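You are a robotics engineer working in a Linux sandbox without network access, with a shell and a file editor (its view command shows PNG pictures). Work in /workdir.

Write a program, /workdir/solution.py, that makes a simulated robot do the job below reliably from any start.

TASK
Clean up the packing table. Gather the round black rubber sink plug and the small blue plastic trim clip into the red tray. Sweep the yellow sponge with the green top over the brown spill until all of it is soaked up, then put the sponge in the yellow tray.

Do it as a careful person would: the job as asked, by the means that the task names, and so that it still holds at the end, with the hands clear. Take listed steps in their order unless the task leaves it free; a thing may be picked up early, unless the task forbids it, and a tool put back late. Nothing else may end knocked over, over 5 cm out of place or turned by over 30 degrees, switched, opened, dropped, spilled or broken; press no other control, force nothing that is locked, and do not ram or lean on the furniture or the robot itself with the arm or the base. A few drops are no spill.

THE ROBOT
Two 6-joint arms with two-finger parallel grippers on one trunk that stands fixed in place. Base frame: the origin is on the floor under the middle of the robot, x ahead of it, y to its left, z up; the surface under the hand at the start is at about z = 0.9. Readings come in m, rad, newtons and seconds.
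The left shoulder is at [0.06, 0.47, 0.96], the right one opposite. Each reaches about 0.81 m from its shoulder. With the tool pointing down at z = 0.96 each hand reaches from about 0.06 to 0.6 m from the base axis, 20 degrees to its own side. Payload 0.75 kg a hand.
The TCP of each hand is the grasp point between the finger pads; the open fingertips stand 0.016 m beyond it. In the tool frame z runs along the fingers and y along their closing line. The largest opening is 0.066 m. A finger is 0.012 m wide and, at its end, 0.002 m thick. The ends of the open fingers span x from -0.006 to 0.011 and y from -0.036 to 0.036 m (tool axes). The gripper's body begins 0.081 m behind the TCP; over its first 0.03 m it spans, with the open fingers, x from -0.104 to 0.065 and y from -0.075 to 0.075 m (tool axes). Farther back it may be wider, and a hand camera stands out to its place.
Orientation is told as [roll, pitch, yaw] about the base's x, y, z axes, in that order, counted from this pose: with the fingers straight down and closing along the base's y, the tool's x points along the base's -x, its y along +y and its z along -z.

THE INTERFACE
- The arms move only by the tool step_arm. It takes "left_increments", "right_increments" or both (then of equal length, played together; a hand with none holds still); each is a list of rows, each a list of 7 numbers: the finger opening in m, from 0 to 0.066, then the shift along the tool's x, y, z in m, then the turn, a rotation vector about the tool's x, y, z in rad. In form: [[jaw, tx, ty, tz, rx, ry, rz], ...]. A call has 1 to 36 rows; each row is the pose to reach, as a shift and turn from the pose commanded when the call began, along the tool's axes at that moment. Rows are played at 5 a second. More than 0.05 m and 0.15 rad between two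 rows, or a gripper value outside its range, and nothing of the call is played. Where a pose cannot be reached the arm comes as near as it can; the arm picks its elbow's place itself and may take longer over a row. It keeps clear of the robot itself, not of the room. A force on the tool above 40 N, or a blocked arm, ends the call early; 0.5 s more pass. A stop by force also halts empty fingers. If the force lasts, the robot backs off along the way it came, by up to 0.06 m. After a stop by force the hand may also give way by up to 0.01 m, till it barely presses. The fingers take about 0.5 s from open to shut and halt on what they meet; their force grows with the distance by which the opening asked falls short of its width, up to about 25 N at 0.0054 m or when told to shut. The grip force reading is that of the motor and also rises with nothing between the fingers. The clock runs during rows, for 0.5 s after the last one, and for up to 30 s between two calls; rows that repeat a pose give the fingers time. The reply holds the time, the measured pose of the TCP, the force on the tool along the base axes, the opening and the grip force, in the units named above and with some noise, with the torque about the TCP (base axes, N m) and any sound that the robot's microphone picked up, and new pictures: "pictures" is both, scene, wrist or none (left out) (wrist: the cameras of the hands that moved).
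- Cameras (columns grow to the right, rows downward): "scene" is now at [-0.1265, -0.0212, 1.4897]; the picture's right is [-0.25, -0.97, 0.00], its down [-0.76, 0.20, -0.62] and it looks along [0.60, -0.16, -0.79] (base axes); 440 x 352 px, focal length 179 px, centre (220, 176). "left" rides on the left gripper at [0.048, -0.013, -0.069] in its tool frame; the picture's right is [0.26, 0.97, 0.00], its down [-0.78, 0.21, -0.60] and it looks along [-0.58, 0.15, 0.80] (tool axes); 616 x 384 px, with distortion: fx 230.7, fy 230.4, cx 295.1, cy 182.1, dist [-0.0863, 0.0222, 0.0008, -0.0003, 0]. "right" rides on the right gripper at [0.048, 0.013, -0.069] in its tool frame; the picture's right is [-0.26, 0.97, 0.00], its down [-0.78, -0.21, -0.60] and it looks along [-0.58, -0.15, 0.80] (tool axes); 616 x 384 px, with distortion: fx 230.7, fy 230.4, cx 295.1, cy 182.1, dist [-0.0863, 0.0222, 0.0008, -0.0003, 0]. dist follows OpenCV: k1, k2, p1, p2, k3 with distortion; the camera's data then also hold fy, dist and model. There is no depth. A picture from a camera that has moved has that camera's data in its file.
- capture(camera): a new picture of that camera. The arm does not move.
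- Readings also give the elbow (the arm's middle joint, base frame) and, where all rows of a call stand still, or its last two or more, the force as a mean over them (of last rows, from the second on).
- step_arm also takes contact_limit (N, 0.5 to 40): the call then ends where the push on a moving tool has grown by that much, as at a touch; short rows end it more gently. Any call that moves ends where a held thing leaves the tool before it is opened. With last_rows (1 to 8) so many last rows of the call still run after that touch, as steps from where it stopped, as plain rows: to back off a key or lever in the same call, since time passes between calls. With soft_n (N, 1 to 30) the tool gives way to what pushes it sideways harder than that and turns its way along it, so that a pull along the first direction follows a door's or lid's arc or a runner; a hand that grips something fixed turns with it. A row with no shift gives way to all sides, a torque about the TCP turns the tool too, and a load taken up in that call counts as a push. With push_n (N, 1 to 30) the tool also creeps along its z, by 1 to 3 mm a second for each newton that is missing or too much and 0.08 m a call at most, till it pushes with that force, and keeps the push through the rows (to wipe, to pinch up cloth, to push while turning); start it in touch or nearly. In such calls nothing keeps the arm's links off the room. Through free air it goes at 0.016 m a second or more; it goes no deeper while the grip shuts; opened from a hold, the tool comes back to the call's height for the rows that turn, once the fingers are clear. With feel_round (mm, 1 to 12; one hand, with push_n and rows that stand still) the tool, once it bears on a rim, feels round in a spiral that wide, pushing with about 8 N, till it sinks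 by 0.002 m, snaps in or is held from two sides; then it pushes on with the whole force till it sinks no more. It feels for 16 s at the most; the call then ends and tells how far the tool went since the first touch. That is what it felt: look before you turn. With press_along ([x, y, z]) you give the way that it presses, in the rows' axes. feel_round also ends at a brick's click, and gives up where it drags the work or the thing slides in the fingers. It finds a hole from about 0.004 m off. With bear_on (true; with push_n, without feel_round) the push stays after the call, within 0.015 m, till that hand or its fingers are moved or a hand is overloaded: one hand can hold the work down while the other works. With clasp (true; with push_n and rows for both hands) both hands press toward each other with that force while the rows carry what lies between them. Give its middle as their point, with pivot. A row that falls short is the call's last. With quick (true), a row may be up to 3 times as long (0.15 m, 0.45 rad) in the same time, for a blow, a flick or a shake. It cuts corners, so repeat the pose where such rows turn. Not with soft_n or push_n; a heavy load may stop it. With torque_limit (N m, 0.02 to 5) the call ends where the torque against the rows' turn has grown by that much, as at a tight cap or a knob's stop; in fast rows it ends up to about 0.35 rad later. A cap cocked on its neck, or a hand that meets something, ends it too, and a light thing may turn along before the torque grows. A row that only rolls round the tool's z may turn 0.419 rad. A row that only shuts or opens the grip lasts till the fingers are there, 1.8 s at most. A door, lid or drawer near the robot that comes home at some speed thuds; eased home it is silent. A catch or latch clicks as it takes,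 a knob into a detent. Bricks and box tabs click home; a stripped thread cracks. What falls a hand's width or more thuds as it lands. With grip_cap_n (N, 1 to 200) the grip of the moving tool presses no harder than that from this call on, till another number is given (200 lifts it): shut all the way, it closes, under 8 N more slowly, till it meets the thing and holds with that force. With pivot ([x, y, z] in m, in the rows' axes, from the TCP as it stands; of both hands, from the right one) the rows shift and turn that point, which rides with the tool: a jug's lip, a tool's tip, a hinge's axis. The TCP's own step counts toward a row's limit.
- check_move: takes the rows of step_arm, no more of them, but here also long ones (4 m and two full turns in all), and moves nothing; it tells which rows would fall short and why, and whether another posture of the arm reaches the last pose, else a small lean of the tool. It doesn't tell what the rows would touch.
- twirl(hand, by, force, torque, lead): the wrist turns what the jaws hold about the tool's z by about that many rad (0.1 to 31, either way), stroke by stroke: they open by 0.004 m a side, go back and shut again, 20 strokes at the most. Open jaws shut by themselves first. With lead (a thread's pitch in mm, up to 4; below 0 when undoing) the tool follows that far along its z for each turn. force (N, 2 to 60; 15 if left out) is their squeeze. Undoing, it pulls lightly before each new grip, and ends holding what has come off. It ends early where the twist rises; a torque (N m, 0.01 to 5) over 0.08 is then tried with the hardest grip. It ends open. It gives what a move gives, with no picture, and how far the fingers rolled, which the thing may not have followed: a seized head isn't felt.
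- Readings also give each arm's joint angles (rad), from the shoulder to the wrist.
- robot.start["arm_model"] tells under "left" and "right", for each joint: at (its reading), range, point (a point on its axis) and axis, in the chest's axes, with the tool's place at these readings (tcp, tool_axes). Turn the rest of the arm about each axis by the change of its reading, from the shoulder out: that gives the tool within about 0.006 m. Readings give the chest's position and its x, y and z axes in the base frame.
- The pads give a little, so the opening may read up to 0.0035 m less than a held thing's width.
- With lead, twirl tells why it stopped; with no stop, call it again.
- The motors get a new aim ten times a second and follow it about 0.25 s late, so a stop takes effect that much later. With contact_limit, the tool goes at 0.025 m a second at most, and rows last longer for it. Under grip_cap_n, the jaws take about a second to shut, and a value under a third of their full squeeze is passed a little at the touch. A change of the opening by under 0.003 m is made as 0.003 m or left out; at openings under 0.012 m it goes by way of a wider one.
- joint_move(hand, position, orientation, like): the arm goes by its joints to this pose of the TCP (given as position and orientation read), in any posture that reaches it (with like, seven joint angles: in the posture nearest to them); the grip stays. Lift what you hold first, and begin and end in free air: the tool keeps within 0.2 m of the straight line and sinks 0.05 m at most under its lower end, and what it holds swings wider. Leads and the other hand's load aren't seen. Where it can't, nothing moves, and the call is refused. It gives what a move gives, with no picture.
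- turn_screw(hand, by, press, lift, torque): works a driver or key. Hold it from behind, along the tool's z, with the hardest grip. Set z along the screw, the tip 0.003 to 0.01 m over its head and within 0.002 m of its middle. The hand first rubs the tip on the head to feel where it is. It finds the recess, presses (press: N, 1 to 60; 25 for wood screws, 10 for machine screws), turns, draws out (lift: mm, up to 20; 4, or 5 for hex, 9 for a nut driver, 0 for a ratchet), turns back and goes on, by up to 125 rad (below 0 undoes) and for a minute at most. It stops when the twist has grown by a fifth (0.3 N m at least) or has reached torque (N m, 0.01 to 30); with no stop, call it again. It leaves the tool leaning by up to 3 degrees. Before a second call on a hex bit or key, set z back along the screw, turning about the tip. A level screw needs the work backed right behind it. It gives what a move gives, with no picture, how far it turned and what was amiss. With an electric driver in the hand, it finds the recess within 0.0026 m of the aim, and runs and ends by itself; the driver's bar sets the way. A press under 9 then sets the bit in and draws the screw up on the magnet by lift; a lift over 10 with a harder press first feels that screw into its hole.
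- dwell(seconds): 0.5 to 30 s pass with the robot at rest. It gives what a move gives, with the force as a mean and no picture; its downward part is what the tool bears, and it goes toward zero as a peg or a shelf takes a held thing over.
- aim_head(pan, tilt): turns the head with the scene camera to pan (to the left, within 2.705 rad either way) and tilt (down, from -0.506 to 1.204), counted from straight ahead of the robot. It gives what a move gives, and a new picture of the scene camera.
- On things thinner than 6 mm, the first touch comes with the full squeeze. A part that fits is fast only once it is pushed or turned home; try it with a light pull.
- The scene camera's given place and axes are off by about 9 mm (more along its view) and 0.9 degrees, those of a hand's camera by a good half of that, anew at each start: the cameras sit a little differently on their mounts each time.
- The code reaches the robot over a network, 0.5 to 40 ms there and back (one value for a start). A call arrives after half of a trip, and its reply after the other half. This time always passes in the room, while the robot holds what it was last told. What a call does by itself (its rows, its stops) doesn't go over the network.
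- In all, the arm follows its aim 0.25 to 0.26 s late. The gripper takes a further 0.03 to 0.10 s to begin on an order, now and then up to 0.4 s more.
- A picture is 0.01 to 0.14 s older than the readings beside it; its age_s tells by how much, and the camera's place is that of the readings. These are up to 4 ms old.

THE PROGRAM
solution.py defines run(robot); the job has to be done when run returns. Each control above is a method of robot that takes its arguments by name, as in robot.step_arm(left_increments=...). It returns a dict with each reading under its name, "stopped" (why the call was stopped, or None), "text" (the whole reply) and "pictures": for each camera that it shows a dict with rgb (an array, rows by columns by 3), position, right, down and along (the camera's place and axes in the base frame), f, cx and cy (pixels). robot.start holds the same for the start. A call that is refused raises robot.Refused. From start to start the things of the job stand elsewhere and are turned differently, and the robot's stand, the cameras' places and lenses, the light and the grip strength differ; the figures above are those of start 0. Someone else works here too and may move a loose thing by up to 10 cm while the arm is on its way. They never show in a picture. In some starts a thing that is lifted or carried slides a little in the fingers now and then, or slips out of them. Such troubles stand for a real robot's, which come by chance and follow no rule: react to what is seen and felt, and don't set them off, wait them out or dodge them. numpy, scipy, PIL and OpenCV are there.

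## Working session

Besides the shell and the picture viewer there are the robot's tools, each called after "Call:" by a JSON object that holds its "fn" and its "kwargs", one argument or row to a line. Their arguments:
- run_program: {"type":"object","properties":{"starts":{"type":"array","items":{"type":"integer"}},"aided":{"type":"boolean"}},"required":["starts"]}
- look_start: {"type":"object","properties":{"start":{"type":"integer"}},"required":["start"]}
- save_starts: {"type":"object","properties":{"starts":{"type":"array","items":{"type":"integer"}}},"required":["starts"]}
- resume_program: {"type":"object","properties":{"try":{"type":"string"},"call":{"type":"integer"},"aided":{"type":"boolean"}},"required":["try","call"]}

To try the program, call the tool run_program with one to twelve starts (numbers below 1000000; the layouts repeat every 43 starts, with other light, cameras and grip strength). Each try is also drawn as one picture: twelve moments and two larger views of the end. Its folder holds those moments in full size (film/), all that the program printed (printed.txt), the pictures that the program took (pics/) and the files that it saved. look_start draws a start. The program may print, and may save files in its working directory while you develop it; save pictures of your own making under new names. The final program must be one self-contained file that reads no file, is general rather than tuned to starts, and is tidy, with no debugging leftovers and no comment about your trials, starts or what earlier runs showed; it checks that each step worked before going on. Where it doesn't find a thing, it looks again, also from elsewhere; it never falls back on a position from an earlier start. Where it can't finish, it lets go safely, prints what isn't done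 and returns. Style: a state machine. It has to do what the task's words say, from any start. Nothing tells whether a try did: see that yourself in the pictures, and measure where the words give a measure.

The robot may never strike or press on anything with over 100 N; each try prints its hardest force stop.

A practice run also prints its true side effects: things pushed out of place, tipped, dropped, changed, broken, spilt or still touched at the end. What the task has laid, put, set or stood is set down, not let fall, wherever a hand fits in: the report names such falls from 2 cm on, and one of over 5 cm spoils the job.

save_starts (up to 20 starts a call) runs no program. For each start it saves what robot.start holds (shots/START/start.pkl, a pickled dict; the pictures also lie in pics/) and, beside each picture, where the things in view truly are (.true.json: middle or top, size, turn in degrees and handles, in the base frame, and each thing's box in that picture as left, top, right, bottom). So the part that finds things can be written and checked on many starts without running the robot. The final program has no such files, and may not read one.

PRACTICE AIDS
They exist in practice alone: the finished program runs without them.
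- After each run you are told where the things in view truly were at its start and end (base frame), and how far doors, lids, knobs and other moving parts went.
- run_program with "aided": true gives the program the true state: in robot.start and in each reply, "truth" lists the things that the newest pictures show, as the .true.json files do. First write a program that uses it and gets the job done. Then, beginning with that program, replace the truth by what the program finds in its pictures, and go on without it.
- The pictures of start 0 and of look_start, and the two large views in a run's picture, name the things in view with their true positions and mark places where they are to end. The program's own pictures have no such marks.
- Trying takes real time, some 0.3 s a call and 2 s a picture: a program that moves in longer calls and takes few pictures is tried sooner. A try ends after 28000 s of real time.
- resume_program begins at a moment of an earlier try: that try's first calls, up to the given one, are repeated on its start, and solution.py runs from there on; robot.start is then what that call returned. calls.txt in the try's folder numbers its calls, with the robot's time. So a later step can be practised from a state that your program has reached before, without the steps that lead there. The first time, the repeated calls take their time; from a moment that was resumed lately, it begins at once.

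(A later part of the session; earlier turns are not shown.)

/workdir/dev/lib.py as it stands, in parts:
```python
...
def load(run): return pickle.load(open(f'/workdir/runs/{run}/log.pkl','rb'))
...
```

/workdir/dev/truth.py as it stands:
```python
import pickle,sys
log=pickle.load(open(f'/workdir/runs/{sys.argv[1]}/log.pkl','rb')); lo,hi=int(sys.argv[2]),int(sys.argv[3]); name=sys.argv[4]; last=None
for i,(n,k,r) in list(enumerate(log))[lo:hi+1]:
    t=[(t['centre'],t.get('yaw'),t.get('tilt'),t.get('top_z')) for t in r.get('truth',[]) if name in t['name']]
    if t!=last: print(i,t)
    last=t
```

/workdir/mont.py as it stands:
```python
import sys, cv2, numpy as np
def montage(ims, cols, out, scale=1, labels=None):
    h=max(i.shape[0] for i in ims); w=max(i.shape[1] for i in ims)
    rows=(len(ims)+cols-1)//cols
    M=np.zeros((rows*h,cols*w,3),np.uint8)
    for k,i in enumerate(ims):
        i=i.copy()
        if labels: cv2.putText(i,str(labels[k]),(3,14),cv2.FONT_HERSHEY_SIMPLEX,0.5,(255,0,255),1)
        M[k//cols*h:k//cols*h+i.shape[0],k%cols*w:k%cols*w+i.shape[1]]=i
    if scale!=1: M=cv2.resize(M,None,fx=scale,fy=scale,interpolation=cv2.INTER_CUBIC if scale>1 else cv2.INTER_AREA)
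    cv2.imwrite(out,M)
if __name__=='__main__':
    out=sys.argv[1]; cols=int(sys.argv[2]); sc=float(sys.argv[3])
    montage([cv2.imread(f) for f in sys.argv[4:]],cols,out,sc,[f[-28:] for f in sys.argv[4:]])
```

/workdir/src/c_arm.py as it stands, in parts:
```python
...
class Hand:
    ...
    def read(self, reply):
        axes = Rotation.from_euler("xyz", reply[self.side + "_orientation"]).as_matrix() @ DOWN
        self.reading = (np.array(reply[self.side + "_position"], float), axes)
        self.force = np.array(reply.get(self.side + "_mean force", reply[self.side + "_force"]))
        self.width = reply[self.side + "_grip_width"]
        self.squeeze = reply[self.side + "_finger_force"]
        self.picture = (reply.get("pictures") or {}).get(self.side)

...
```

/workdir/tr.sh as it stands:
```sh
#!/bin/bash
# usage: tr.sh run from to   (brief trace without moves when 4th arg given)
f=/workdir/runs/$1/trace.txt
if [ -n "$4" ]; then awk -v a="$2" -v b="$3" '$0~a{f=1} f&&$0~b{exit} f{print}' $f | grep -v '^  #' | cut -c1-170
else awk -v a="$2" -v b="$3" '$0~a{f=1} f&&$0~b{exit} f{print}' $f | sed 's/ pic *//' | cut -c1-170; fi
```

View /workdir/tmp/a.png

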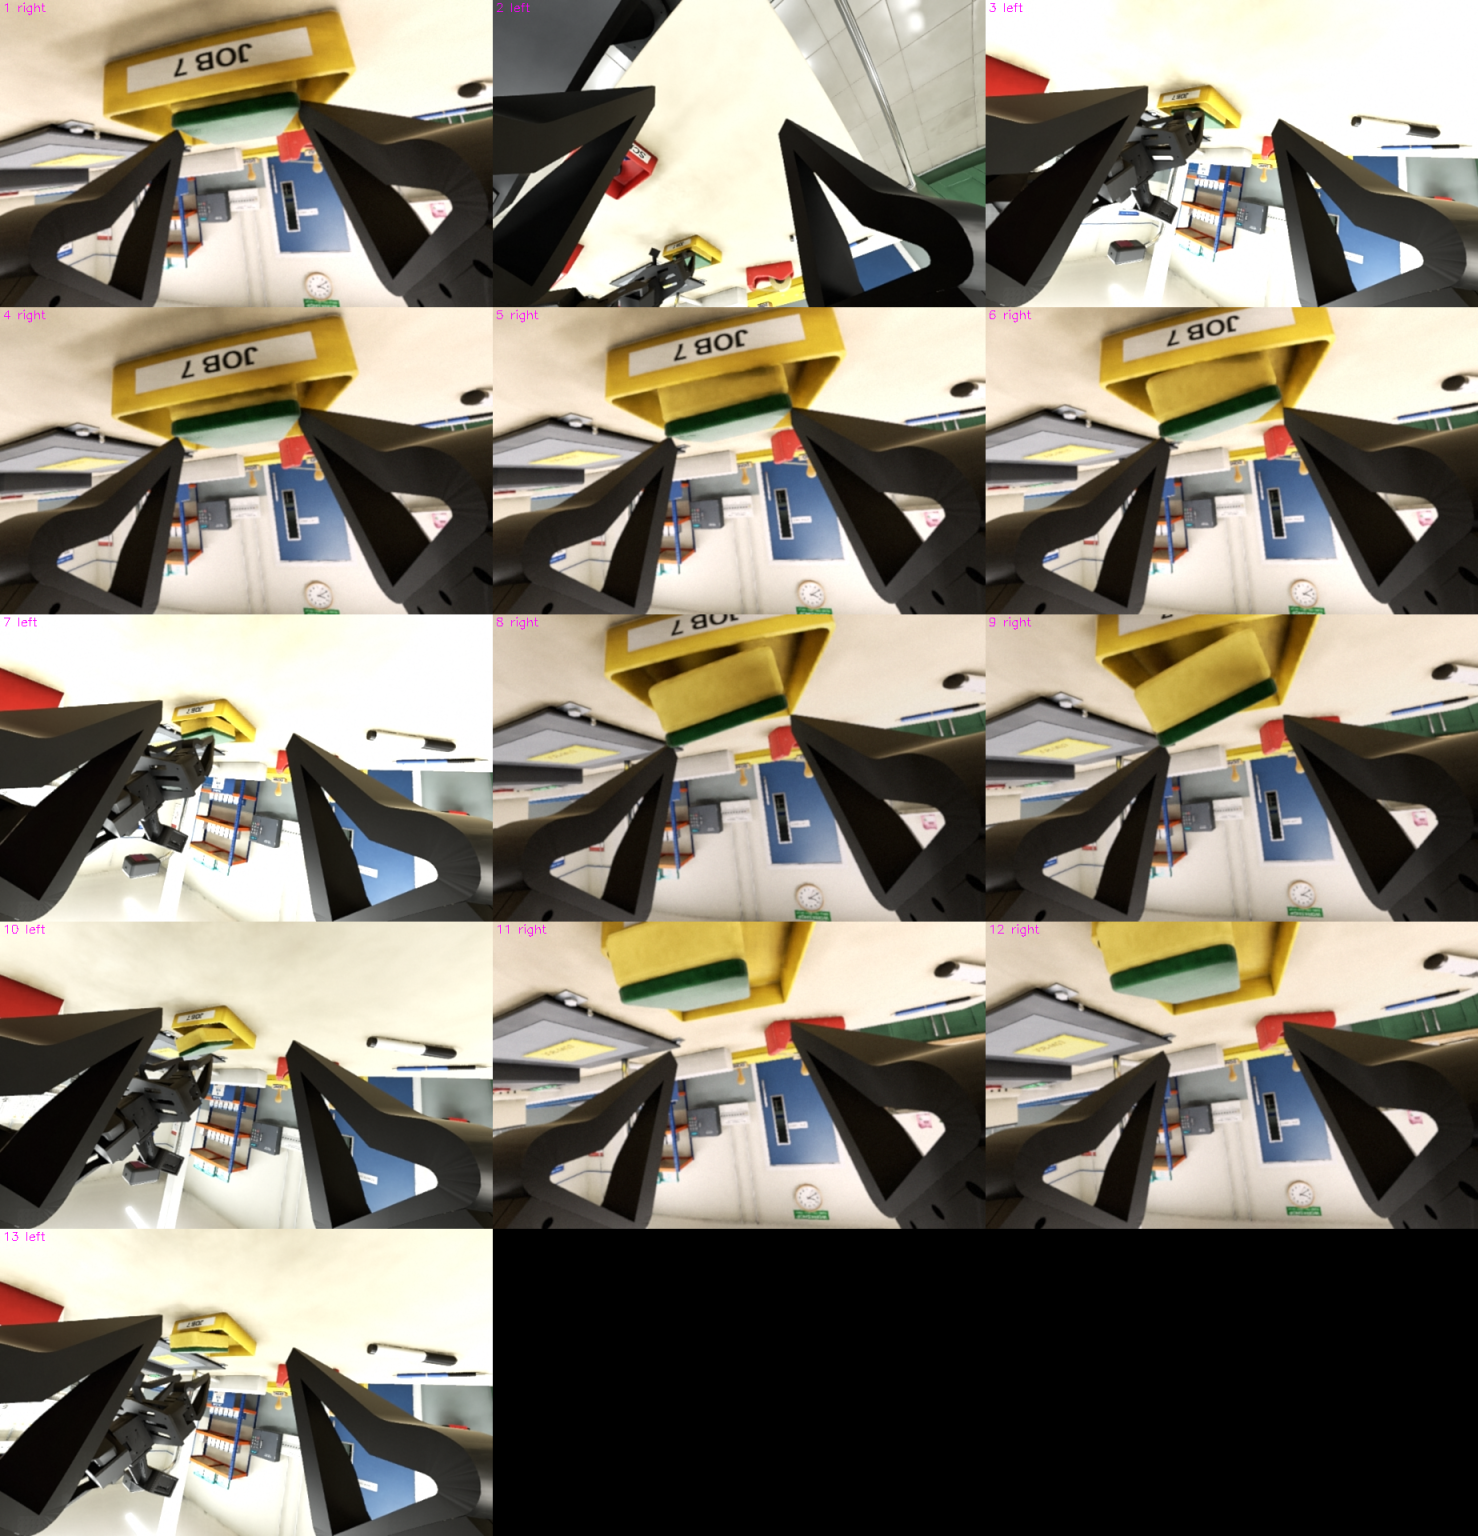

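```bash
cd /workdir && python3 - <<'E'
exec(open('/workdir/dev/lib.py').read())
ims=[];lab=[]
for run,idx in (('020_start0',(1,4,5,6,8,9)),('018_start0',(139,140,178)),('019_start0',(2,7,8))):
    log=load(run)
    for i in idx:
        im=log[i][2]['pictures']['right']['rgb'][110:210,170:290,::-1]
        im=(255*(im/255.)**0.6).astype(np.uint8)
        ims.append(cv2.resize(im,None,fx=3,fy=3,interpolation=cv2.INTER_CUBIC)); lab.append(f'{run[:3]} {i}')
montage(ims,4,'/workdir/tmp/b.png',1,lab)
E
./tr.sh 018_start7 'STATE STOW_SPONGE' 'STATE WITHDRAW' | grep -v '   see' | cut -c1-150; python3 dev/truth.py 018_start7 108 131 sponge
```

```text
STATE STOW_SPONGE
    fit yellow tray [ 0.5603 -0.1175  1.7773] err [-0.   0.2] -0.0001 match 0.97 misfit 0.29 shown 0.97 belied 0.03
    choose: slack 0.0300 room 0.0094 cost 0.0006
  #113 r t=208.0 n=13 p=[0.5255, -0.1097, 0.983] o=[-0.017, -0.317, 0.22] F=[-21.1, -19.6, -8.5] w=0.0445 ff=6.0
    ahead 0.004917473204603388 0.012456405595080877
    choose: slack 0.0300 room 0.0094 cost 0.0006
  #114 r t=209.0 n=2 p=[0.5252, -0.1093, 0.972] o=[-0.047, -0.265, 0.216] F=[-22.7, -20.6, -8.6] w=0.0445 ff=5.3
  #115 r t=210.1 n=3 p=[0.526, -0.1085, 0.9642] o=[-0.047, -0.267, 0.218] F=[7.62, 5.93, 6.54] w=0.0445 ff=5.1
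  #116 r t=211.3 n=3 p=[0.5259, -0.1082, 0.9534] o=[-0.047, -0.267, 0.22] F=[7.73, 6.76, 6.08] w=0.0445 ff=5.4
  #117 r t=212.4 n=3 p=[0.525, -0.1093, 0.9388] o=[-0.051, -0.26, 0.222] F=[11.21, 9.69, 5.55] w=0.0445 ff=5.2
  #118 r t=213.5 n=3 p=[0.5244, -0.1096, 0.9337] o=[-0.052, -0.258, 0.222] F=[8.54, 7.53, 3.76] w=0.0445 ff=5.7
    lowered, off [-0.0009 -0.0003  0.0009  0.004  -0.0072 -0.0049]
  #119 r t=214.8 n=3 p=[0.5244, -0.1096, 0.9338] o=[-0.052, -0.258, 0.222] F=[-6.84, -5.55, -2.1] w=0.0656 ff=0.1
  #120 r t=217.2 n=9 p=[0.5029, -0.1156, 0.9519] o=[-0.061, -0.236, 0.224] F=[22.7, 19.3, 1.3] w=0.0656 ff=0.0
  #121 r t=218.3 n=3 p=[0.5018, -0.1168, 0.9837] o=[-0.066, -0.236, 0.22] F=[-1.8, -2.5, -9.1] w=0.0656 ff=0.0
STATE CHECK_SPONGE
  #122 r t=220.2 n=7 p=[0.4952, -0.1354, 1.0162] o=[-0.063, -0.211, 0.663] F=[19.08, 15.86, 4.09] w=0.0656 ff=0.0
    fit sponge [ 0.5227 -0.1194  3.2561] err [  4.  -18.2] -0.0105 match 0.76 misfit 0.23 shown 1.00 belied 0.00
    sponge top [ 0.5266 -0.1186  0.9463] in tray [-0.0095 -0.0093] normal [0.3118 0.068  0.9477]
STATE TUCK_SPONGE
  #123 r t=222.3 n=5 p=[0.5245, -0.1199, 0.9871] o=[-0.061, -0.246, 0.663] F=[-20.47, -15.4, -6.44] w=0.0201 ff=0.0
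  #124 r t=223.2 n=2 p=[0.5256, -0.1195, 0.9729] o=[-0.061, -0.173, 0.656] F=[-21.0, -15.5, -6.2] w=0.0201 ff=0.1
  #125 r t=225.5 n=9 p=[0.5276, -0.1172, 0.938] o=[-0.06, -0.192, 0.654] F=[5.1, 4.0, 12.2] w=0.0197 ff=0.0
  #126 r t=226.8 n=4 p=[0.5351, -0.1093, 0.941] o=[-0.06, -0.194, 0.653] F=[-22.2, -19.0, 2.6] w=0.0201 ff=0.1
  #127 r t=228.2 n=4 p=[0.5355, -0.1081, 0.9802] o=[-0.061, -0.302, 0.66] F=[27.2, 21.3, 5.6] w=0.0201 ff=0.0
  #128 r t=229.3 n=1 p=[0.5351, -0.108, 0.9793] o=[-0.059, -0.306, 0.66] F=[26.7, 20.66, 6.17] w=0.066 ff=0.1
STATE CHECK_SPONGE
  #129 r t=230.8 n=5 p=[0.4963, -0.1361, 1.0154] o=[-0.061, -0.215, 0.663] F=[21.38, 16.68, 5.0] w=0.066 ff=0.0
    fit sponge [ 0.5311 -0.1101  0.1963] err [1.8 1.2] -0.0013 match 0.89 misfit 0.59 shown 0.99 belied 0.01
    sponge top [ 0.5311 -0.1101  0.9333] in tray [-0.0034 -0.0019] normal [-0.0209  0.0309  0.9993]
108 [([0.327, -0.109, 0.916], None, None, 0.934)]
109 [([0.32, -0.114, 0.934], None, None, 0.952)]
110 [([0.373, -0.302, 0.946], None, None, 0.963)]
111 [([0.373, -0.302, 0.945], None, None, 0.962)]
112 [([0.372, -0.302, 0.945], None, None, 0.962)]
113 [([0.532, -0.113, 0.97], None, None, 0.989)]
114 [([0.531, -0.113, 0.958], None, None, 0.975)]
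115 [([0.532, -0.112, 0.951], None, None, 0.968)]
116 [([0.532, -0.112, 0.94], None, None, 0.957)]
117 [([0.531, -0.113, 0.925], None, None, 0.942)]
118 [([0.53, -0.114, 0.921], None, None, 0.937)]
119 [([0.53, -0.114, 0.92], None, None, 0.936)]
120 [([0.527, -0.116, 0.922], None, None, 0.94)]
121 [([0.518, -0.126, 0.933], None, None, 0.963)]
125 [([0.52, -0.124, 0.924], None, None, 0.957)]
126 [([0.526, -0.118, 0.924], None, None, 0.956)]
127 [([0.528, -0.116, 0.92], None, None, 0.936)]
```

View /workdir/tmp/b.png

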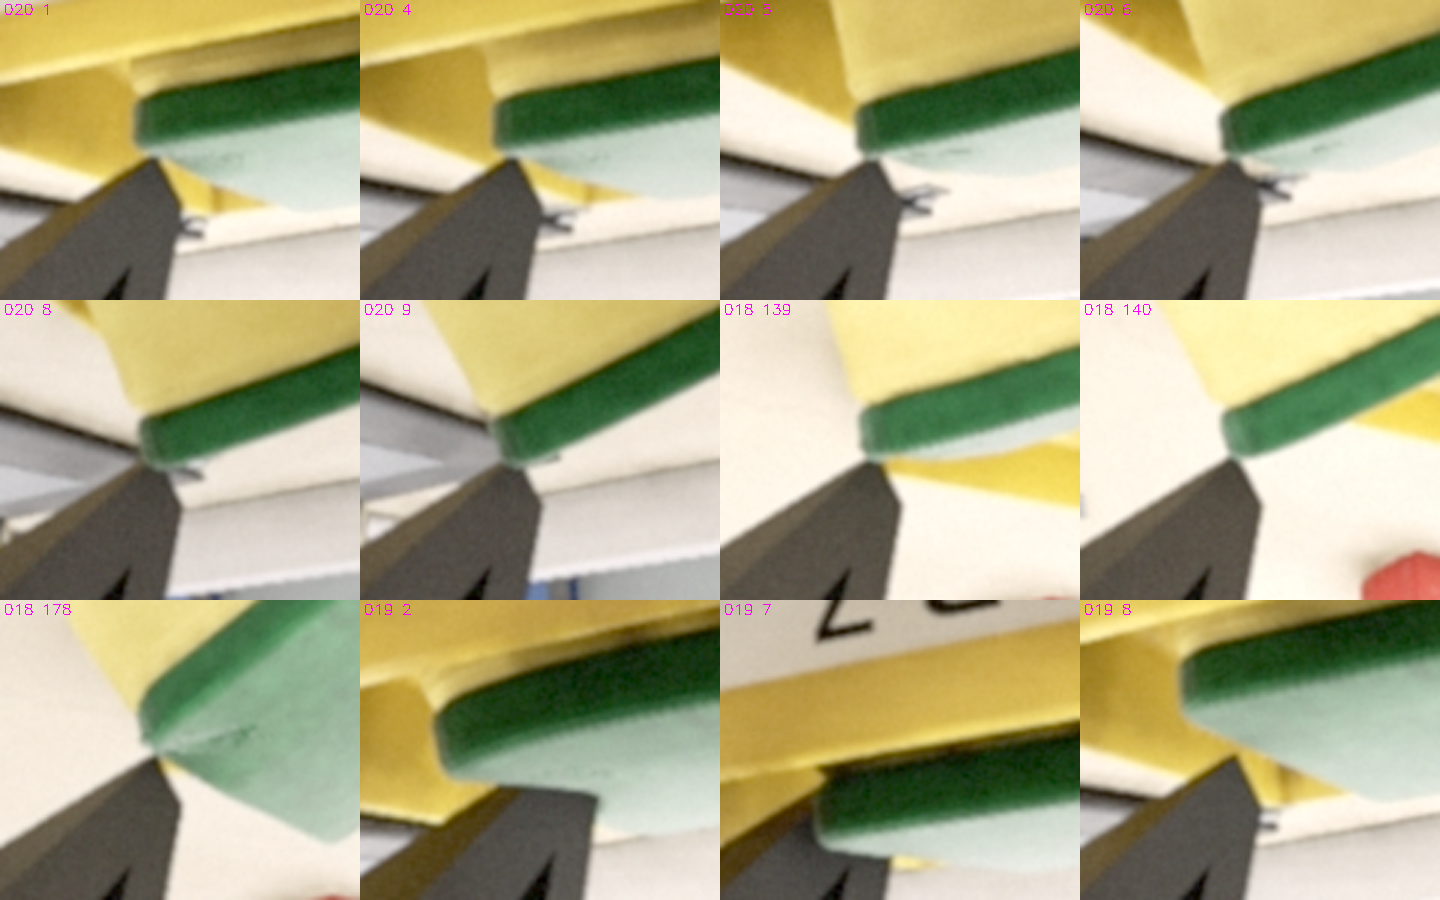

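```bash
cd /workdir; wc -l src/*; cat src/a_geometry.py; cat build.py
```

```text
  154 src/a_geometry.py
  241 src/b_seeing.py
  229 src/c_arm.py
  174 src/d_planning.py
  400 src/e_job.py
 1198 total
"""Clean up the packing table.

A state machine gathers the sink plug and the trim clip into the red tray, wipes up the spill with the sponge
and lays the sponge in the yellow tray. Things are found by fitting their outlines to the pictures.

A pose is [x, y, z, yaw, lean, roll] of the TCP; a place is [x, y, yaw] of a thing on the table.
"""
import itertools
import math
import re
from collections import Counter
from dataclasses import dataclass
from enum import Enum, auto

import cv2
import numpy as np
from scipy.ndimage import map_coordinates
from scipy.optimize import least_squares
from scipy.spatial.transform import Rotation

TABLE = 0.9
OPEN = 0.066
PUSHING = 0.035
TIP = 0.016
WALL = 0.003
STAIN_GRID = 0.002
GRIP_HEIGHT = 0.012
GREEN_FROM = 0.026
SPONGE_SQUEEZE = 0.046
LEAST_SLACK, AMPLE_SLACK = 0.008, 0.03
CALIBRATIONS = 5
COARSE = (0.04, 0.04, 0.005)
FINE = (0.015, 0.015, 0.003)
UP = np.array([0.0, 0.0, 1.0])
DOWN = np.diag([-1.0, 1.0, -1.0])
X, Y, Z, YAW, LEAN, ROLL = range(6)


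# ---------------------------------------------------------------- geometry

def rot(vector):
    return cv2.Rodrigues(np.asarray(vector, float))[0]


def wrap(angle, period=2 * math.pi):
    return (angle + period / 2) % period - period / 2


def heading(angle):
    return np.array([math.cos(angle), math.sin(angle)])


def distance(a, b):
    return math.hypot(a[X] - b[X], a[Y] - b[Y])


def in_frame(points, place):
    """The points' x and y along and across a place."""
    return (np.asarray(points)[..., :2] - place[:2]) @ rot(UP * place[2])[:2, :2]


def tool_axes(pose):
    angles = np.asarray(pose)[..., [ROLL, LEAN, YAW]] * [1, -1, 1]
    return Rotation.from_euler("xyz", angles).as_matrix() @ DOWN


def pointing(xy, height, yaw, lean=0.0, back=0.0):
    """The pose that puts the fingertips so high over xy, drawn back along the fingers by `back`."""
    tips = np.array([xy[X], xy[Y], TABLE + height])
    return np.r_[tips - (TIP + back) * np.r_[heading(yaw) * math.sin(lean), -math.cos(lean)], yaw, lean, 0.0]


def shifted(pose, up=0.0, ahead=0.0, left=0.0):
    step = ahead * heading(pose[YAW]) + left * heading(pose[YAW] + math.pi / 2)
    return pose + [*step, up, 0, 0, 0]


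def drawn_back(pose, back):
    return pose - np.r_[back * tool_axes(pose)[:, Z], 0, 0, 0]


def hull(points):
    return points[cv2.convexHull(points.astype(np.float32), returnPoints=False)[:, 0]]


def outside(points, polygon):
    """How far each point lies outside a convex polygon; negative inside."""
    edge = np.roll(polygon, -1, 0) - polygon
    normal = np.c_[edge[:, 1], -edge[:, 0]] / (np.linalg.norm(edge, axis=1)[:, None] + 1e-12)
    return (points @ normal.T - (polygon * normal).sum(1)).max(1)


def overlap(a, b):
    a, b = (1000 * a).astype(np.float32), (1000 * b).astype(np.float32)
    common = cv2.intersectConvexConvex(a, b)[0]
    return common / max(cv2.contourArea(a) + cv2.contourArea(b) - common, 1e-6)


def centroid(polygon):
    m = cv2.moments((1000 * polygon).astype(np.float32))
    return np.array([m["m10"], m["m01"]]) / (1000 * m["m00"]) if m["m00"] else polygon.mean(0)


# ---------------------------------------------------------------- the things

def slab(length, width, radius, heights):
    arc = np.linspace(0, math.pi / 2, 5)
    corner = np.c_[length / 2 - radius * (1 - np.cos(arc)), width / 2 - radius * (1 - np.sin(arc))]
    ring = np.vstack([corner * signs for signs in ((1, 1), (-1, 1), (-1, -1), (1, -1))])
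    return np.vstack([np.c_[ring, np.full(len(ring), z)] for z in heights])


def rings(*sections):
    arc = np.linspace(0, 2 * math.pi, 24, endpoint=False)
    return np.vstack([np.c_[r * np.cos(arc), r * np.sin(arc), np.full(24, z)] for r, z in sections])


def on_its_side(points):
    return points @ rot([0, math.pi / 2 + 0.34, 0]).T + [-0.0085, 0, 0.0098]


@dataclass(frozen=True, eq=False)
class Thing:
    """The convex parts of a thing that show its colour, and the turn after which it looks the same."""
    name: str
    colour: str
    parts: tuple
    period: float

    @property
    def size(self):
        """Half the length, half the width and the height."""
        return np.abs(np.vstack(self.parts)).max(0)

    def placed(self, place):
        return [part @ rot(UP * place[2]).T + [place[X], place[Y], TABLE] for part in self.parts]

    def gap(self, points, place, hollow=False):
        """How far points are from the thing, or from its walls where they are to go inside it."""
        aside = (np.abs(in_frame(points, place)) - self.size[:2]).max(-1)
        return np.maximum(-aside - WALL if hollow else aside, points[..., Z] - TABLE - self.size[Z])

    def holds(self, place, other):
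        return bool((np.abs(in_frame(other, place)) < self.size[:2] - WALL).all())


PLUG = Thing("sink plug", "dark", (rings((0.021, 0.0), (0.0235, 0.009), (0.0235, 0.011)),), 0.0)
CLIP = Thing("trim clip", "blue", (on_its_side(rings((0.0097, 0.0), (0.0097, 0.002))),
                                   on_its_side(rings((0.004, 0.002), (0.0043, 0.0175), (0.001, 0.021)))), 2 * math.pi)
SPONGE = Thing("sponge", "green", (slab(0.095, 0.065, 0.008, (GREEN_FROM, 0.032)),), math.pi)
RED_TRAY = Thing("red tray", "red", (slab(0.11, 0.11, 0.004, (0.0, 0.04)),), math.pi / 2)
YELLOW_TRAY = Thing("yellow tray", "yellow", (slab(0.12, 0.12, 0.004, (0.0, 0.03)),), math.pi / 2)
CARTON = Thing("brake pad box", "red", (slab(0.16, 0.09, 0.001, (0.0, 0.075)),), math.pi)
CARTON_END = Thing("end of the brake pad box", "red", (slab(0.002, 0.09, 0.0005, (0.0, 0.075)),), math.pi)
import sys,glob,re
src=''.join(open(f).read() for f in sorted(glob.glob('/workdir/src/[a-z]_*.py')))
if 'final' in sys.argv:
    src=''.join(l for l in src.splitlines(True) if not l.strip().startswith('dbg('))
else:
    for f in sys.argv[1:]: src+=open(f).read()
    src+=open('/workdir/dev/proxy.py').read()
compile(src,'solution.py','exec')
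open('/workdir/solution.py','w').write(src); print(len(src.splitlines()),'lines')
```

```bash
cd /workdir; cat src/b_seeing.py
```

```text
# ---------------------------------------------------------------- seeing

class View:
    """One picture, scaled so that the table is white, with its camera."""

    def __init__(self, picture):
        self.position = np.array(picture["position"], float)
        self.pivot = self.position
        self.axes = np.column_stack([picture["right"], picture["down"], picture["along"]])
        self.f = picture["f"]
        self.lens = np.array([[self.f, 0, picture["cx"]], [0, picture.get("fy", self.f), picture["cy"]], [0, 0, 1]])
        self.dist = np.array(picture.get("dist", np.zeros(5)), float)
        rgb = np.asarray(picture["rgb"], np.float32)
        sample = rgb[::4, ::4].reshape(-1, 3)
        pale = sample[sample.min(1) >= 0.65 * sample.max(1)]
        white = np.median(pale[pale.max(1) >= np.percentile(pale.max(1), 70)], 0)
        self.image = cv2.GaussianBlur(rgb, (0, 0), 0.6) / np.maximum(white, 1)
        self.glare = rgb[..., :2].min(2) >= 250
        self.fingers = np.zeros(rgb.shape[:2], bool)

    def mask(self, colour):
        r, g, b = cv2.split(self.image)
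        high = self.image.max(2)
        if colour == "red":
            found = (r - np.maximum(g, b) > 0.25 * r) & (r > 0.2) & (g - b < 0.3 * (r - b))
            found = cv2.morphologyEx(found.astype(np.uint8), cv2.MORPH_OPEN, np.ones((3, 3))) > 0
        elif colour == "green":
            found = (g - np.maximum(r, b) > 0.02 + 0.05 * g) & (g > 0.12)
        elif colour == "yellow":
            found = (np.minimum(r, g) - b > 0.3 * high) & (high > 0.35) & (g > 0.7 * r) & (g < 1.15 * r)
        elif colour == "blue":
            found = (b - r > 0.07 + 0.1 * b) & (b > 1.08 * g)
        else:
            found = (high < 0.55) & (high - self.image.min(2) < 0.13)
        return found & ~self.fingers

    def flat(self, pixels):
        """Pixels as points on the ideal picture plane at distance 1."""
        pixels = np.asarray(pixels, float).reshape(-1, 1, 2)
        return cv2.undistortPointsIter(pixels, self.lens, self.dist, None, None, (3, 20, 1e-7))[:, 0]

    def rays(self, pixels):
        flat = self.flat(pixels)
        return np.c_[flat, np.ones(len(flat))] @ self.axes.T

    def on_table(self, pixels, height=0.0):
        rays = self.rays(pixels)
        reach = (TABLE + height - self.position[Z]) / np.minimum(rays[:, Z], -1e-3)
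        return self.position[:2] + rays[:, :2] * reach[:, None]

    def project(self, points, error=(0.0, 0.0, 0.0)):
        """Points on the ideal picture plane, given the camera's error: tilt about x, tilt about y, height."""
        tilt = rot([error[X], error[Y], 0])
        position = self.pivot + tilt @ (self.position - self.pivot) + UP * error[Z]
        seen = (points - position) @ (tilt @ self.axes)
        return seen[:, :2] / np.maximum(seen[:, 2:], 1e-3)

    def silhouette(self, points, error=(0.0, 0.0, 0.0)):
        return hull(self.project(points, error))

    def sample(self, layer, flat, missing=0.0):
        """What a layer of the picture holds at points of the ideal picture plane."""
        rays = np.c_[np.clip(flat, -3, 3), np.ones(len(flat))]
        pixels = cv2.projectPoints(rays, np.zeros(3), np.zeros(3), self.lens, self.dist)[0][:, 0]
        return map_coordinates(layer.astype(np.float32), pixels.T[::-1], order=1, cval=missing)

    def blobs(self, colour):
        contours, links = cv2.findContours(self.mask(colour).astype(np.uint8), cv2.RETR_CCOMP, cv2.CHAIN_APPROX_NONE)
        return [c[:, 0] for k, c in enumerate(contours) if links[0, k, 3] < 0 and len(c) >= 4]

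    def edge(self, contour, convex):
        """A blob's outline to a fraction of a pixel, without the stretches where something hides it."""
        tangent = (np.roll(contour, -2, 0) - np.roll(contour, 2, 0)).astype(float)
        normal = np.c_[-tangent[:, 1], tangent[:, 0]] / (np.linalg.norm(tangent, axis=1)[:, None] + 1e-9)
        across = contour[:, None] + np.linspace(-3, 4, 15)[None, :, None] * normal[:, None]
        where = [across[..., 1], across[..., 0]]
        colour = np.stack([map_coordinates(c, where, order=1, mode="nearest") for c in cv2.split(self.image)], -1)
        inner, outer = colour[:, :2].mean(1), colour[:, -2:].mean(1)
        step = inner - outer
        share = np.einsum("ijk,ik->ij", colour - outer[:, None], step) / ((step ** 2).sum(1)[:, None] + 1e-9)
        points = contour + normal * (np.clip(share, 0, 1).sum(1) * 0.5 - 3.25)[:, None]
        good = (outer.max(1) > 0.4) & (np.abs(step).max(1) > 0.15)
        good &= map_coordinates(self.fingers.astype(float), where, order=0, cval=1.0).max(1) == 0
        if convex:
            border = cv2.convexHull(contour)
            good &= np.array([cv2.pointPolygonTest(border, (float(u), float(v)), True) < 2 for u, v in contour])
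        return points[good]


@dataclass
class Blob:
    place: np.ndarray
    match: float
    contour: np.ndarray


@dataclass
class Fit:
    place: np.ndarray
    error: np.ndarray
    misfit: float


def in_work_area(xy):
    return 0.15 < xy[X] < 0.80 and abs(xy[Y]) < 0.6


def candidates(view, thing):
    """The blobs of the thing's colour, best first by how well they match its outline at their distance."""
    middle = np.vstack(thing.parts)[:, Z].mean()
    found = []
    for contour in view.blobs(thing.colour):
        border = hull((contour[:, None] + [[-0.5, 0], [0.5, 0], [0, -0.5], [0, 0.5]]).reshape(-1, 2))
        xy = view.on_table(centroid(border), middle)[0]
        shape = view.flat(border)
        extent = np.ptp(shape, axis=0).max() / np.ptp(view.project(np.vstack(thing.placed([*xy, 0]))), axis=0).max()
        if not (in_work_area(xy) and 0.25 < extent < 3):
            continue
        filled = (cv2.contourArea(contour) + len(contour) / 2) / cv2.contourArea(border.astype(np.float32))
        best = Blob(np.r_[xy, 0], 0.0, contour)
        for yaw in np.arange(0, max(thing.period, 0.1), math.pi / 18):
            model = view.silhouette(np.vstack(thing.placed([*xy, yaw])))
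            match = min(1.0, filled / 0.7) * overlap(shape, model + centroid(shape) - centroid(model))
            if match > best.match:
                best = Blob(np.r_[xy, yaw], match, contour)
        found.append(best)
    return sorted(found, key=lambda blob: -blob.match)


def fit_outline(view, thing, points, start, doubt):
    """Fits the thing's place, and the camera's error within its doubt, to points of an outline."""
    def misfit(x):
        return view.f * np.min([outside(points, view.silhouette(part, x[3:])) for part in thing.placed(x)], 0)

    def cost(x):
        off = misfit(x)
        robust = np.sign(off) * np.sqrt(2 * np.log1p(off ** 2 / 2))
        return np.r_[robust * math.sqrt(min(1.0, 30 / len(points))) / 0.6, x[3:] / doubt, x[2] - start[2]]

    scale = [0.002, 0.002, 0.05, 0.01, 0.01, 0.002]
    x = least_squares(cost, np.r_[start, 0, 0, 0], x_scale=scale, max_nfev=40).x
    return Fit(x[:3], x[3:], float(np.percentile(np.abs(misfit(x)), 65)))


def inner_points(view, thing, place, error=(0.0, 0.0, 0.0)):
    shapes = [view.silhouette(part, error) for part in thing.placed(place)]
    low, high = np.vstack(shapes).min(0), np.vstack(shapes).max(0)
    grid = low + (high - low) * np.mgrid[0:1:30j, 0:1:30j].reshape(2, -1).T
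    return grid[np.min([outside(grid, shape) for shape in shapes], 0) <= 0]


def support(view, thing, fit):
    """The shares of a fitted thing's silhouette that show its colour, and that show something else."""
    points = inner_points(view, thing, fit.place, fit.error)
    if len(points) == 0:
        return 0.0, 1.0
    coloured = view.mask(thing.colour)
    legible = coloured | ~view.glare
    other = legible & ~coloured & ~view.fingers & (view.image.max(2) > 0.4)
    total = max(view.sample(legible, points).sum(), 0.5 * len(points))
    return view.sample(coloured, points).sum() / total, view.sample(other, points).sum() / total


def measure(view, thing, doubt, near=None, within=0.16):
    """The best fit of the thing in a picture, or None where nothing there bears it out."""
    blobs = [b for b in candidates(view, thing) if b.match > 0.12 and (near is None or distance(b.place, near) < within)]
    for blob in blobs[:3]:
        points = view.edge(blob.contour, len(thing.parts) == 1)
        if len(points) < 12:
            continue
        turns = np.arange(0, max(thing.period, 0.1), min(thing.period, math.pi) / 3 or 1.0)
        starts = [blob.place + [0, 0, turn] for turn in turns] + ([] if near is None else [np.array(near)])
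        fit = min((fit_outline(view, thing, view.flat(points), start, doubt) for start in starts), key=lambda f: f.misfit)
        shown, belied = support(view, thing, fit)
        dbg('    fit', thing.name, fit.place, 'err', np.degrees(fit.error[:2]).round(1), round(fit.error[2], 4), 'match %.2f misfit %.2f shown %.2f belied %.2f' % (blob.match, fit.misfit, shown, belied))
        allowed = 0.7 + 0.0005 * view.f / np.linalg.norm(view.position - [*fit.place[:2], TABLE])
        if fit.misfit < allowed and shown > 0.35 and belied < 0.4 and (np.abs(fit.error) < 4 * np.array(doubt) + 0.01).all():
            return fit
    return None


def refine_carton(view, place):
    """The carton's place by its red end and bands, where the picture shows enough of them."""
    points = inner_points(view, CARTON, place)
    for contour in sorted(view.blobs("red"), key=len, reverse=True)[:3]:
        edge = view.edge(contour, convex=True)
        if len(edge) > 100 and (outside(points, hull(view.flat(contour))) < 0).mean() > 0.1:
            fit = fit_outline(view, CARTON, view.flat(edge), place, (0.003, 0.003, 0.001))
            dbg('    carton', place, fit.place, round(fit.misfit, 2))
            if fit.misfit < 1.0 and distance(fit.place, place) < 0.05:
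                return fit.place
    return place


def stains(view, centre, radius, level):
    """The patches of table round a centre that are browner than the rest, as table points, the widest first."""
    steps = np.arange(-radius, radius, STAIN_GRID)
    grid = np.stack(np.meshgrid(steps, steps, indexing="ij"), -1).reshape(-1, 2) + centre[:2]
    flat = view.project(np.c_[grid, np.full(len(grid), TABLE)])
    r, g, b = cv2.split(view.image)
    strong = (view.image.min(2) < 0.45 * view.image.max(2)) | (view.image.max(2) < 0.55) | view.mask("red")
    hidden = cv2.dilate(strong.astype(np.uint8), np.ones((5, 5)))
    bare = view.sample(hidden, flat, missing=1.0) < 0.5
    if not bare.any():
        return []
    brown = view.sample((r - b) / np.maximum(r, 0.1), flat)
    found = bare & (brown > np.median(brown[bare]) + level) & (view.sample(g - b - 0.3 * (r - b), flat) > 0)
    found = found.reshape(len(steps), -1).astype(np.uint8)
    count, labels = cv2.connectedComponents(found)
    width = cv2.distanceTransform(np.pad(found, 1), cv2.DIST_L2, 3)[1:-1, 1:-1]
    patches = sorted(range(1, count), key=lambda k: -width[labels == k].max())
    return [grid[labels.ravel() == k] for k in patches if (labels == k).sum() >= 4]


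def find_spill(view, centre, radius, places):
    """The spill as table points, or None. Tints on and round the things at these places don't count."""
    for patch in stains(view, centre, radius, 0.1)[:3]:
        middle = np.r_[patch.mean(0), TABLE]
        if len(patch) * STAIN_GRID ** 2 > 0.0008 and np.ptp(patch, axis=0).max() < 0.16 \
                and all(thing.gap(middle, place) > 0.015 for thing, place in places.items()):
            return patch
    return None


def remains_of(view, spill):
    """What is still brown where the spill was, as table points."""
    border = hull(spill)
    patches = [p for p in stains(view, spill.mean(0), 0.09, 0.08) if outside(p, border).min() < 0.008]
    return np.vstack([np.empty((0, 2)), *patches])


def sponge_lie(view, near):
    """The middle of the sponge's top and the top's normal, however it leans, or None."""
    view.pivot = np.r_[near[:2], TABLE + SPONGE.size[Z]]
    fit = measure(view, SPONGE, (0.2, 0.2, 0.015), near, within=0.1)
    if fit is None:
        return None
    tilt = rot([fit.error[X], fit.error[Y], 0])
    return view.pivot + tilt.T @ [*(fit.place[:2] - near[:2]), -fit.error[Z]], tilt.T @ UP
```

```bash
cd /workdir; cat src/c_arm.py
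```

```text
# ---------------------------------------------------------------- one arm

class Setback(Exception):
    """A step did not work out."""


class Hand:
    """One arm with its camera. Poses are corrected by what the pictures tell of the readings' errors."""

    def __init__(self, robot, side):
        self.robot, self.side, self.jaw = robot, side, OPEN
        model = robot.start["arm_model"][side]
        joints = np.array(model["point"]) + robot.start["chest position"]
        self.shoulder = joints[1]
        self.upper_arm = np.linalg.norm(joints[3] - joints[1])
        self.forearm = np.linalg.norm(joints[5] - joints[3])
        self.length = np.linalg.norm(np.array(model["tcp"]) - model["point"][5])
        self.twist, self.rise = np.eye(3), 0.0
        self.mount, self.calibrations, self.backdrop = np.zeros(3), 0, 0.0
        self.load, self.places = None, {}
        self.read(robot.start)
        self.sent = self.reading
        self.look()

    def read(self, reply):
        axes = Rotation.from_euler("xyz", reply[self.side + "_orientation"]).as_matrix() @ DOWN
        self.reading = (np.array(reply[self.side + "_position"], float), axes)
        self.force = np.array(reply.get(self.side + "_mean force", reply[self.side + "_force"]))
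        self.width = reply[self.side + "_grip_width"]
        self.squeeze = reply[self.side + "_finger_force"]
        self.picture = (reply.get("pictures") or {}).get(self.side)

    def bearing(self, xy):
        return math.atan2(xy[Y] - self.shoulder[Y], xy[X] - self.shoulder[X])

    def to_pose(self, position, axes):
        roll, pitch, yaw = Rotation.from_matrix(self.twist @ axes @ DOWN).as_euler("xyz")
        bearing = self.bearing(position)
        return np.r_[position + UP * self.rise, bearing + wrap(yaw - bearing), -pitch, roll]

    def from_pose(self, pose):
        return pose[..., :3] - UP * self.rise, self.twist.T @ tool_axes(pose)

    @property
    def pose(self):
        return self.to_pose(*self.reading)

    @property
    def aim(self):
        return self.to_pose(*self.sent)

    def slack(self, poses):
        """For each pose, the arm's length to spare, up to what is ample; negative where the wrist can't bend so."""
        position, axes = self.from_pose(poses)
        wrist = position - self.length * axes[..., Z] - self.shoulder
        span = np.linalg.norm(wrist, axis=1)
        bearing = np.arctan2(wrist[:, Y], wrist[:, X])
        elbow = (span ** 2 + self.forearm ** 2 - self.upper_arm ** 2) / (2 * span * self.forearm)
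        slope = np.arcsin(wrist[:, Z] / span) - np.arccos(np.clip(elbow, -1, 1))
        forearm = np.c_[np.cos(bearing) * np.cos(slope), np.sin(bearing) * np.cos(slope), np.sin(slope)]
        bends = (span > 0.2) & ((forearm * axes[..., Z]).sum(1) > math.cos(2.15)) & (np.abs(poses[:, YAW] - bearing) < 2.7)
        return np.where(bends, np.minimum(self.upper_arm + self.forearm - span, AMPLE_SLACK), -1.0)

    def within_reach(self, pose):
        """The pose with the fingers tilted away from the shoulder by as little as makes it easy to reach."""
        aside = self.bearing(pose) - pose[YAW]
        tilts = np.arange(0, max(0.9 - pose[LEAN], 0.05), 0.01)
        poses = pose + np.outer(tilts, [0, 0, 0, 0, math.cos(aside), math.sin(aside)])
        return poses[np.argmax(self.slack(poses))]

    def above(self, xy, back):
        """A pose from which the camera has xy in full view, with the fingertips so far from it."""
        yaw = self.bearing(xy)
        poses = np.array([pointing(xy[:2] - 0.1 * back * heading(yaw), 0, yaw, lean, back) for lean in np.arange(0, 1.0, 0.02)])
        slack = self.slack(poses)
        if slack.max() < LEAST_SLACK:
            raise Setback("it lies out of reach")
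        return poses[np.argmax(slack)]

    def holding(self):
        if self.load is SPONGE:
            return self.squeeze > 1.5
        return self.load is not None and self.width > 0.003

    def move(self, *waypoints, jaw=None, stride=0.03, rest=1, look=False, **options):
        """Goes straight from waypoint to waypoint. Raises a Setback when blocked or when the load is lost."""
        self.jaw = self.jaw if jaw is None else float(np.clip(jaw, 0, OPEN))
        path = [self.aim]
        for goal in waypoints:
            change = goal - path[-1]
            count = math.ceil(max(np.linalg.norm(change[:3]) / stride, np.abs(change[3:]).sum() / 0.13, 1))
            path += list(np.linspace(path[-1], goal, count + 1)[1:])
        path = path[1:] + [path[-1]] * rest
        for first in range(0, len(path), 36):
            origin, axes = self.sent
            part = [self.from_pose(pose) for pose in path[first:first + 36]]
            rows = [[self.jaw, *(axes.T @ (p - origin)), *Rotation.from_matrix(axes.T @ a).as_rotvec()] for p, a in part]
            pictures = "wrist" if look and first + 36 >= len(path) else "none"
            reply = self.robot.step_arm(**{self.side + "_increments": np.array(rows).tolist()}, pictures=pictures, **options)
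            self.read(reply)
            stopped = reply["stopped"] or ("out of reach" if "out of reach" in reply["text"] else "")
            self.sent = self.reading if stopped else part[-1]
            if self.load and not self.holding():
                raise Setback(f"the {self.load.name} slipped out of the fingers")
            false_alarm = re.search(r"row (\d+).*held thing", stopped)
            if false_alarm and waypoints:
                return self.move(*path[first + int(false_alarm[1]):], stride=stride, look=look)
            if stopped and waypoints:
                raise Setback(f"the {self.side} arm was stopped on its way")

    def nudge(self, goal, **options):
        """Moves by what the readings lack of the goal, which makes up for the soft joints."""
        self.move(self.aim + goal - self.pose, **options)

    def settle(self, goal):
        for _ in range(4):
            self.nudge(goal)
            if np.abs(goal - self.pose)[:3].max() < 0.002:
                return

    def travel(self, goal, height=0.12, **options):
        """Goes to a pose with the TCP at least so high over the table on the way."""
        start, end = (shifted(pose, up=max(0.0, TABLE + height - pose[Z])) for pose in (self.aim, goal))
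        count = 2 + int(distance(start, end) / 0.06 + abs(end[YAW] - start[YAW]) / 0.5)
        route = [self.within_reach(pose) for pose in np.linspace(start, end, count)]
        self.move(*route, self.within_reach(goal), **options)

    def rise_by(self, height, **options):
        pressing = max(0.0, self.pose[Z] - self.aim[Z])
        self.move(self.within_reach(shifted(self.aim, up=height + pressing)), **options)

    def lower(self, goal, beyond=0.008):
        """Comes down to a pose, or a little beyond, till the hand meets something. Gives the height left over."""
        for _ in range(20):
            before = self.pose[Z]
            left = before - goal[Z]
            if left < 0.001 - beyond:
                break
            step = float(np.clip(left - 0.004, 0.004, 0.01))
            if left > 0.008:
                self.nudge(shifted(goal, up=left - step), rest=2)
            else:
                self.move(shifted(self.aim, up=-step), rest=2)
            if before - self.pose[Z] < 0.6 * step and self.force[Z] > 9:
                self.move(shifted(self.aim, up=min((self.force[Z] - 7) / 2300, 0.008)))
                break
        dbg('    lowered, off', self.pose - goal)
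        return self.pose[Z] - goal[Z]

    def release(self, opening=OPEN):
        self.load = None
        self.move(jaw=opening, rest=3)

    def look(self):
        if self.picture is None:
            self.move(look=True)
        view = View(self.picture)
        position, axes = self.reading
        if self.width > OPEN - 0.001:
            if self.calibrations < CALIBRATIONS:
                self.backdrop = np.maximum(self.backdrop, view.image.max(2))
                self.calibrate(view)
            view.fingers = cv2.dilate((self.backdrop < 0.55).astype(np.uint8), np.ones((3, 3))) > 0
        view.pivot = position + UP * self.rise
        view.position = view.pivot + self.twist @ (view.position - position + axes @ self.mount)
        view.axes = self.twist @ view.axes
        return view

    def calibrate(self, view):
        """Finds where the camera sits on the hand from the corners of the two open fingertips."""
        position, axes = self.reading
        dark = cv2.resize(self.backdrop, None, fx=4, fy=4) < 0.55
        corners = []
        for inward, left in ((1, 95), (-1, 295)):
            window = dark[4 * 60:4 * 220, 4 * left:4 * (left + 200)].astype(np.uint8)
            count, labels, stats, _ = cv2.connectedComponentsWithStats(window)
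            if count < 2:
                return
            v, u = np.nonzero(labels == 1 + np.argmax(stats[1:, cv2.CC_STAT_AREA]))
            sideways = 1.0 if (inward == 1) == (self.side == "left") else 0.2
            k = np.argmax(inward * sideways * u - v)
            corners.append([(u[k] - 1.5) / 4 + left, (v[k] - 1.5) / 4 + 60])
        rays = view.rays(corners) @ axes
        pair = np.column_stack([-rays[0], rays[1]])
        depths = np.linalg.lstsq(pair, [0, OPEN, 0], rcond=None)[0]
        mount = np.array([0.006, 0.0, TIP]) - depths @ rays / 2 - axes.T @ (view.position - position)
        if np.linalg.norm(pair @ depths - [0, OPEN, 0]) < 0.0015 and np.linalg.norm(mount) < 0.028:
            self.mount = mount
            self.calibrations += 1
        dbg('    calibrate', self.side, self.calibrations, mount, np.linalg.norm(pair @ depths - [0, OPEN, 0]).round(4))

    def see(self, thing, near, doubt=FINE):
        """The thing's place in the hand's picture, or None. What the fit tells of the hand's errors is kept."""
        fit = measure(self.look(), thing, doubt, near)
        if fit is None:
            return None
        self.twist = rot([fit.error[X], fit.error[Y], 0]) @ self.twist
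        self.rise += fit.error[Z]
        self.places[thing] = fit.place
        dbg('    see', thing.name, fit.place, 'twist', np.degrees(cv2.Rodrigues(self.twist)[0].ravel()).round(1), 'rise %.4f' % self.rise)
        return fit.place

    def confirm(self, thing, within=0.012):
        """Measures a thing anew. Raises a Setback unless it is still where it was."""
        before = self.places[thing]
        place = self.see(thing, before)
        if place is None or distance(place, before) > within:
            raise Setback(f"the {thing.name} is not where it was")
        return place

    def sponge_ahead(self, level):
        """How far ahead of the fingertips the sponge's middle is. `level` is a pose in which it lay on the table."""
        view, pose = self.look(), self.pose
        turn = tool_axes(level) @ tool_axes(pose).T
        view.position, view.axes = level[:3] + turn @ (view.position - pose[:3]), turn @ view.axes
        rows, columns = np.nonzero(view.mask("green"))
        top = view.on_table(np.c_[columns, rows], GREEN_FROM) if len(rows) else np.empty((0, 2))
        points = in_frame(top, drawn_back(level, -TIP)[[X, Y, YAW]])
        along = points[(np.abs(points[:, Y]) < 0.015) & (np.abs(points[:, X]) < 0.1), X]
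        if len(along) < 200:
            raise Setback("the sponge is not between the fingers")
        dbg('    ahead', np.percentile(along, 0.5) + SPONGE.size[X], np.percentile(along, 99.5) - SPONGE.size[X])
        return float(np.percentile(along, 0.5) + SPONGE.size[X])

    @property
    def obstacles(self):
        return {thing: self.places[thing] for thing in (RED_TRAY, YELLOW_TRAY, CARTON) if thing in self.places}
```

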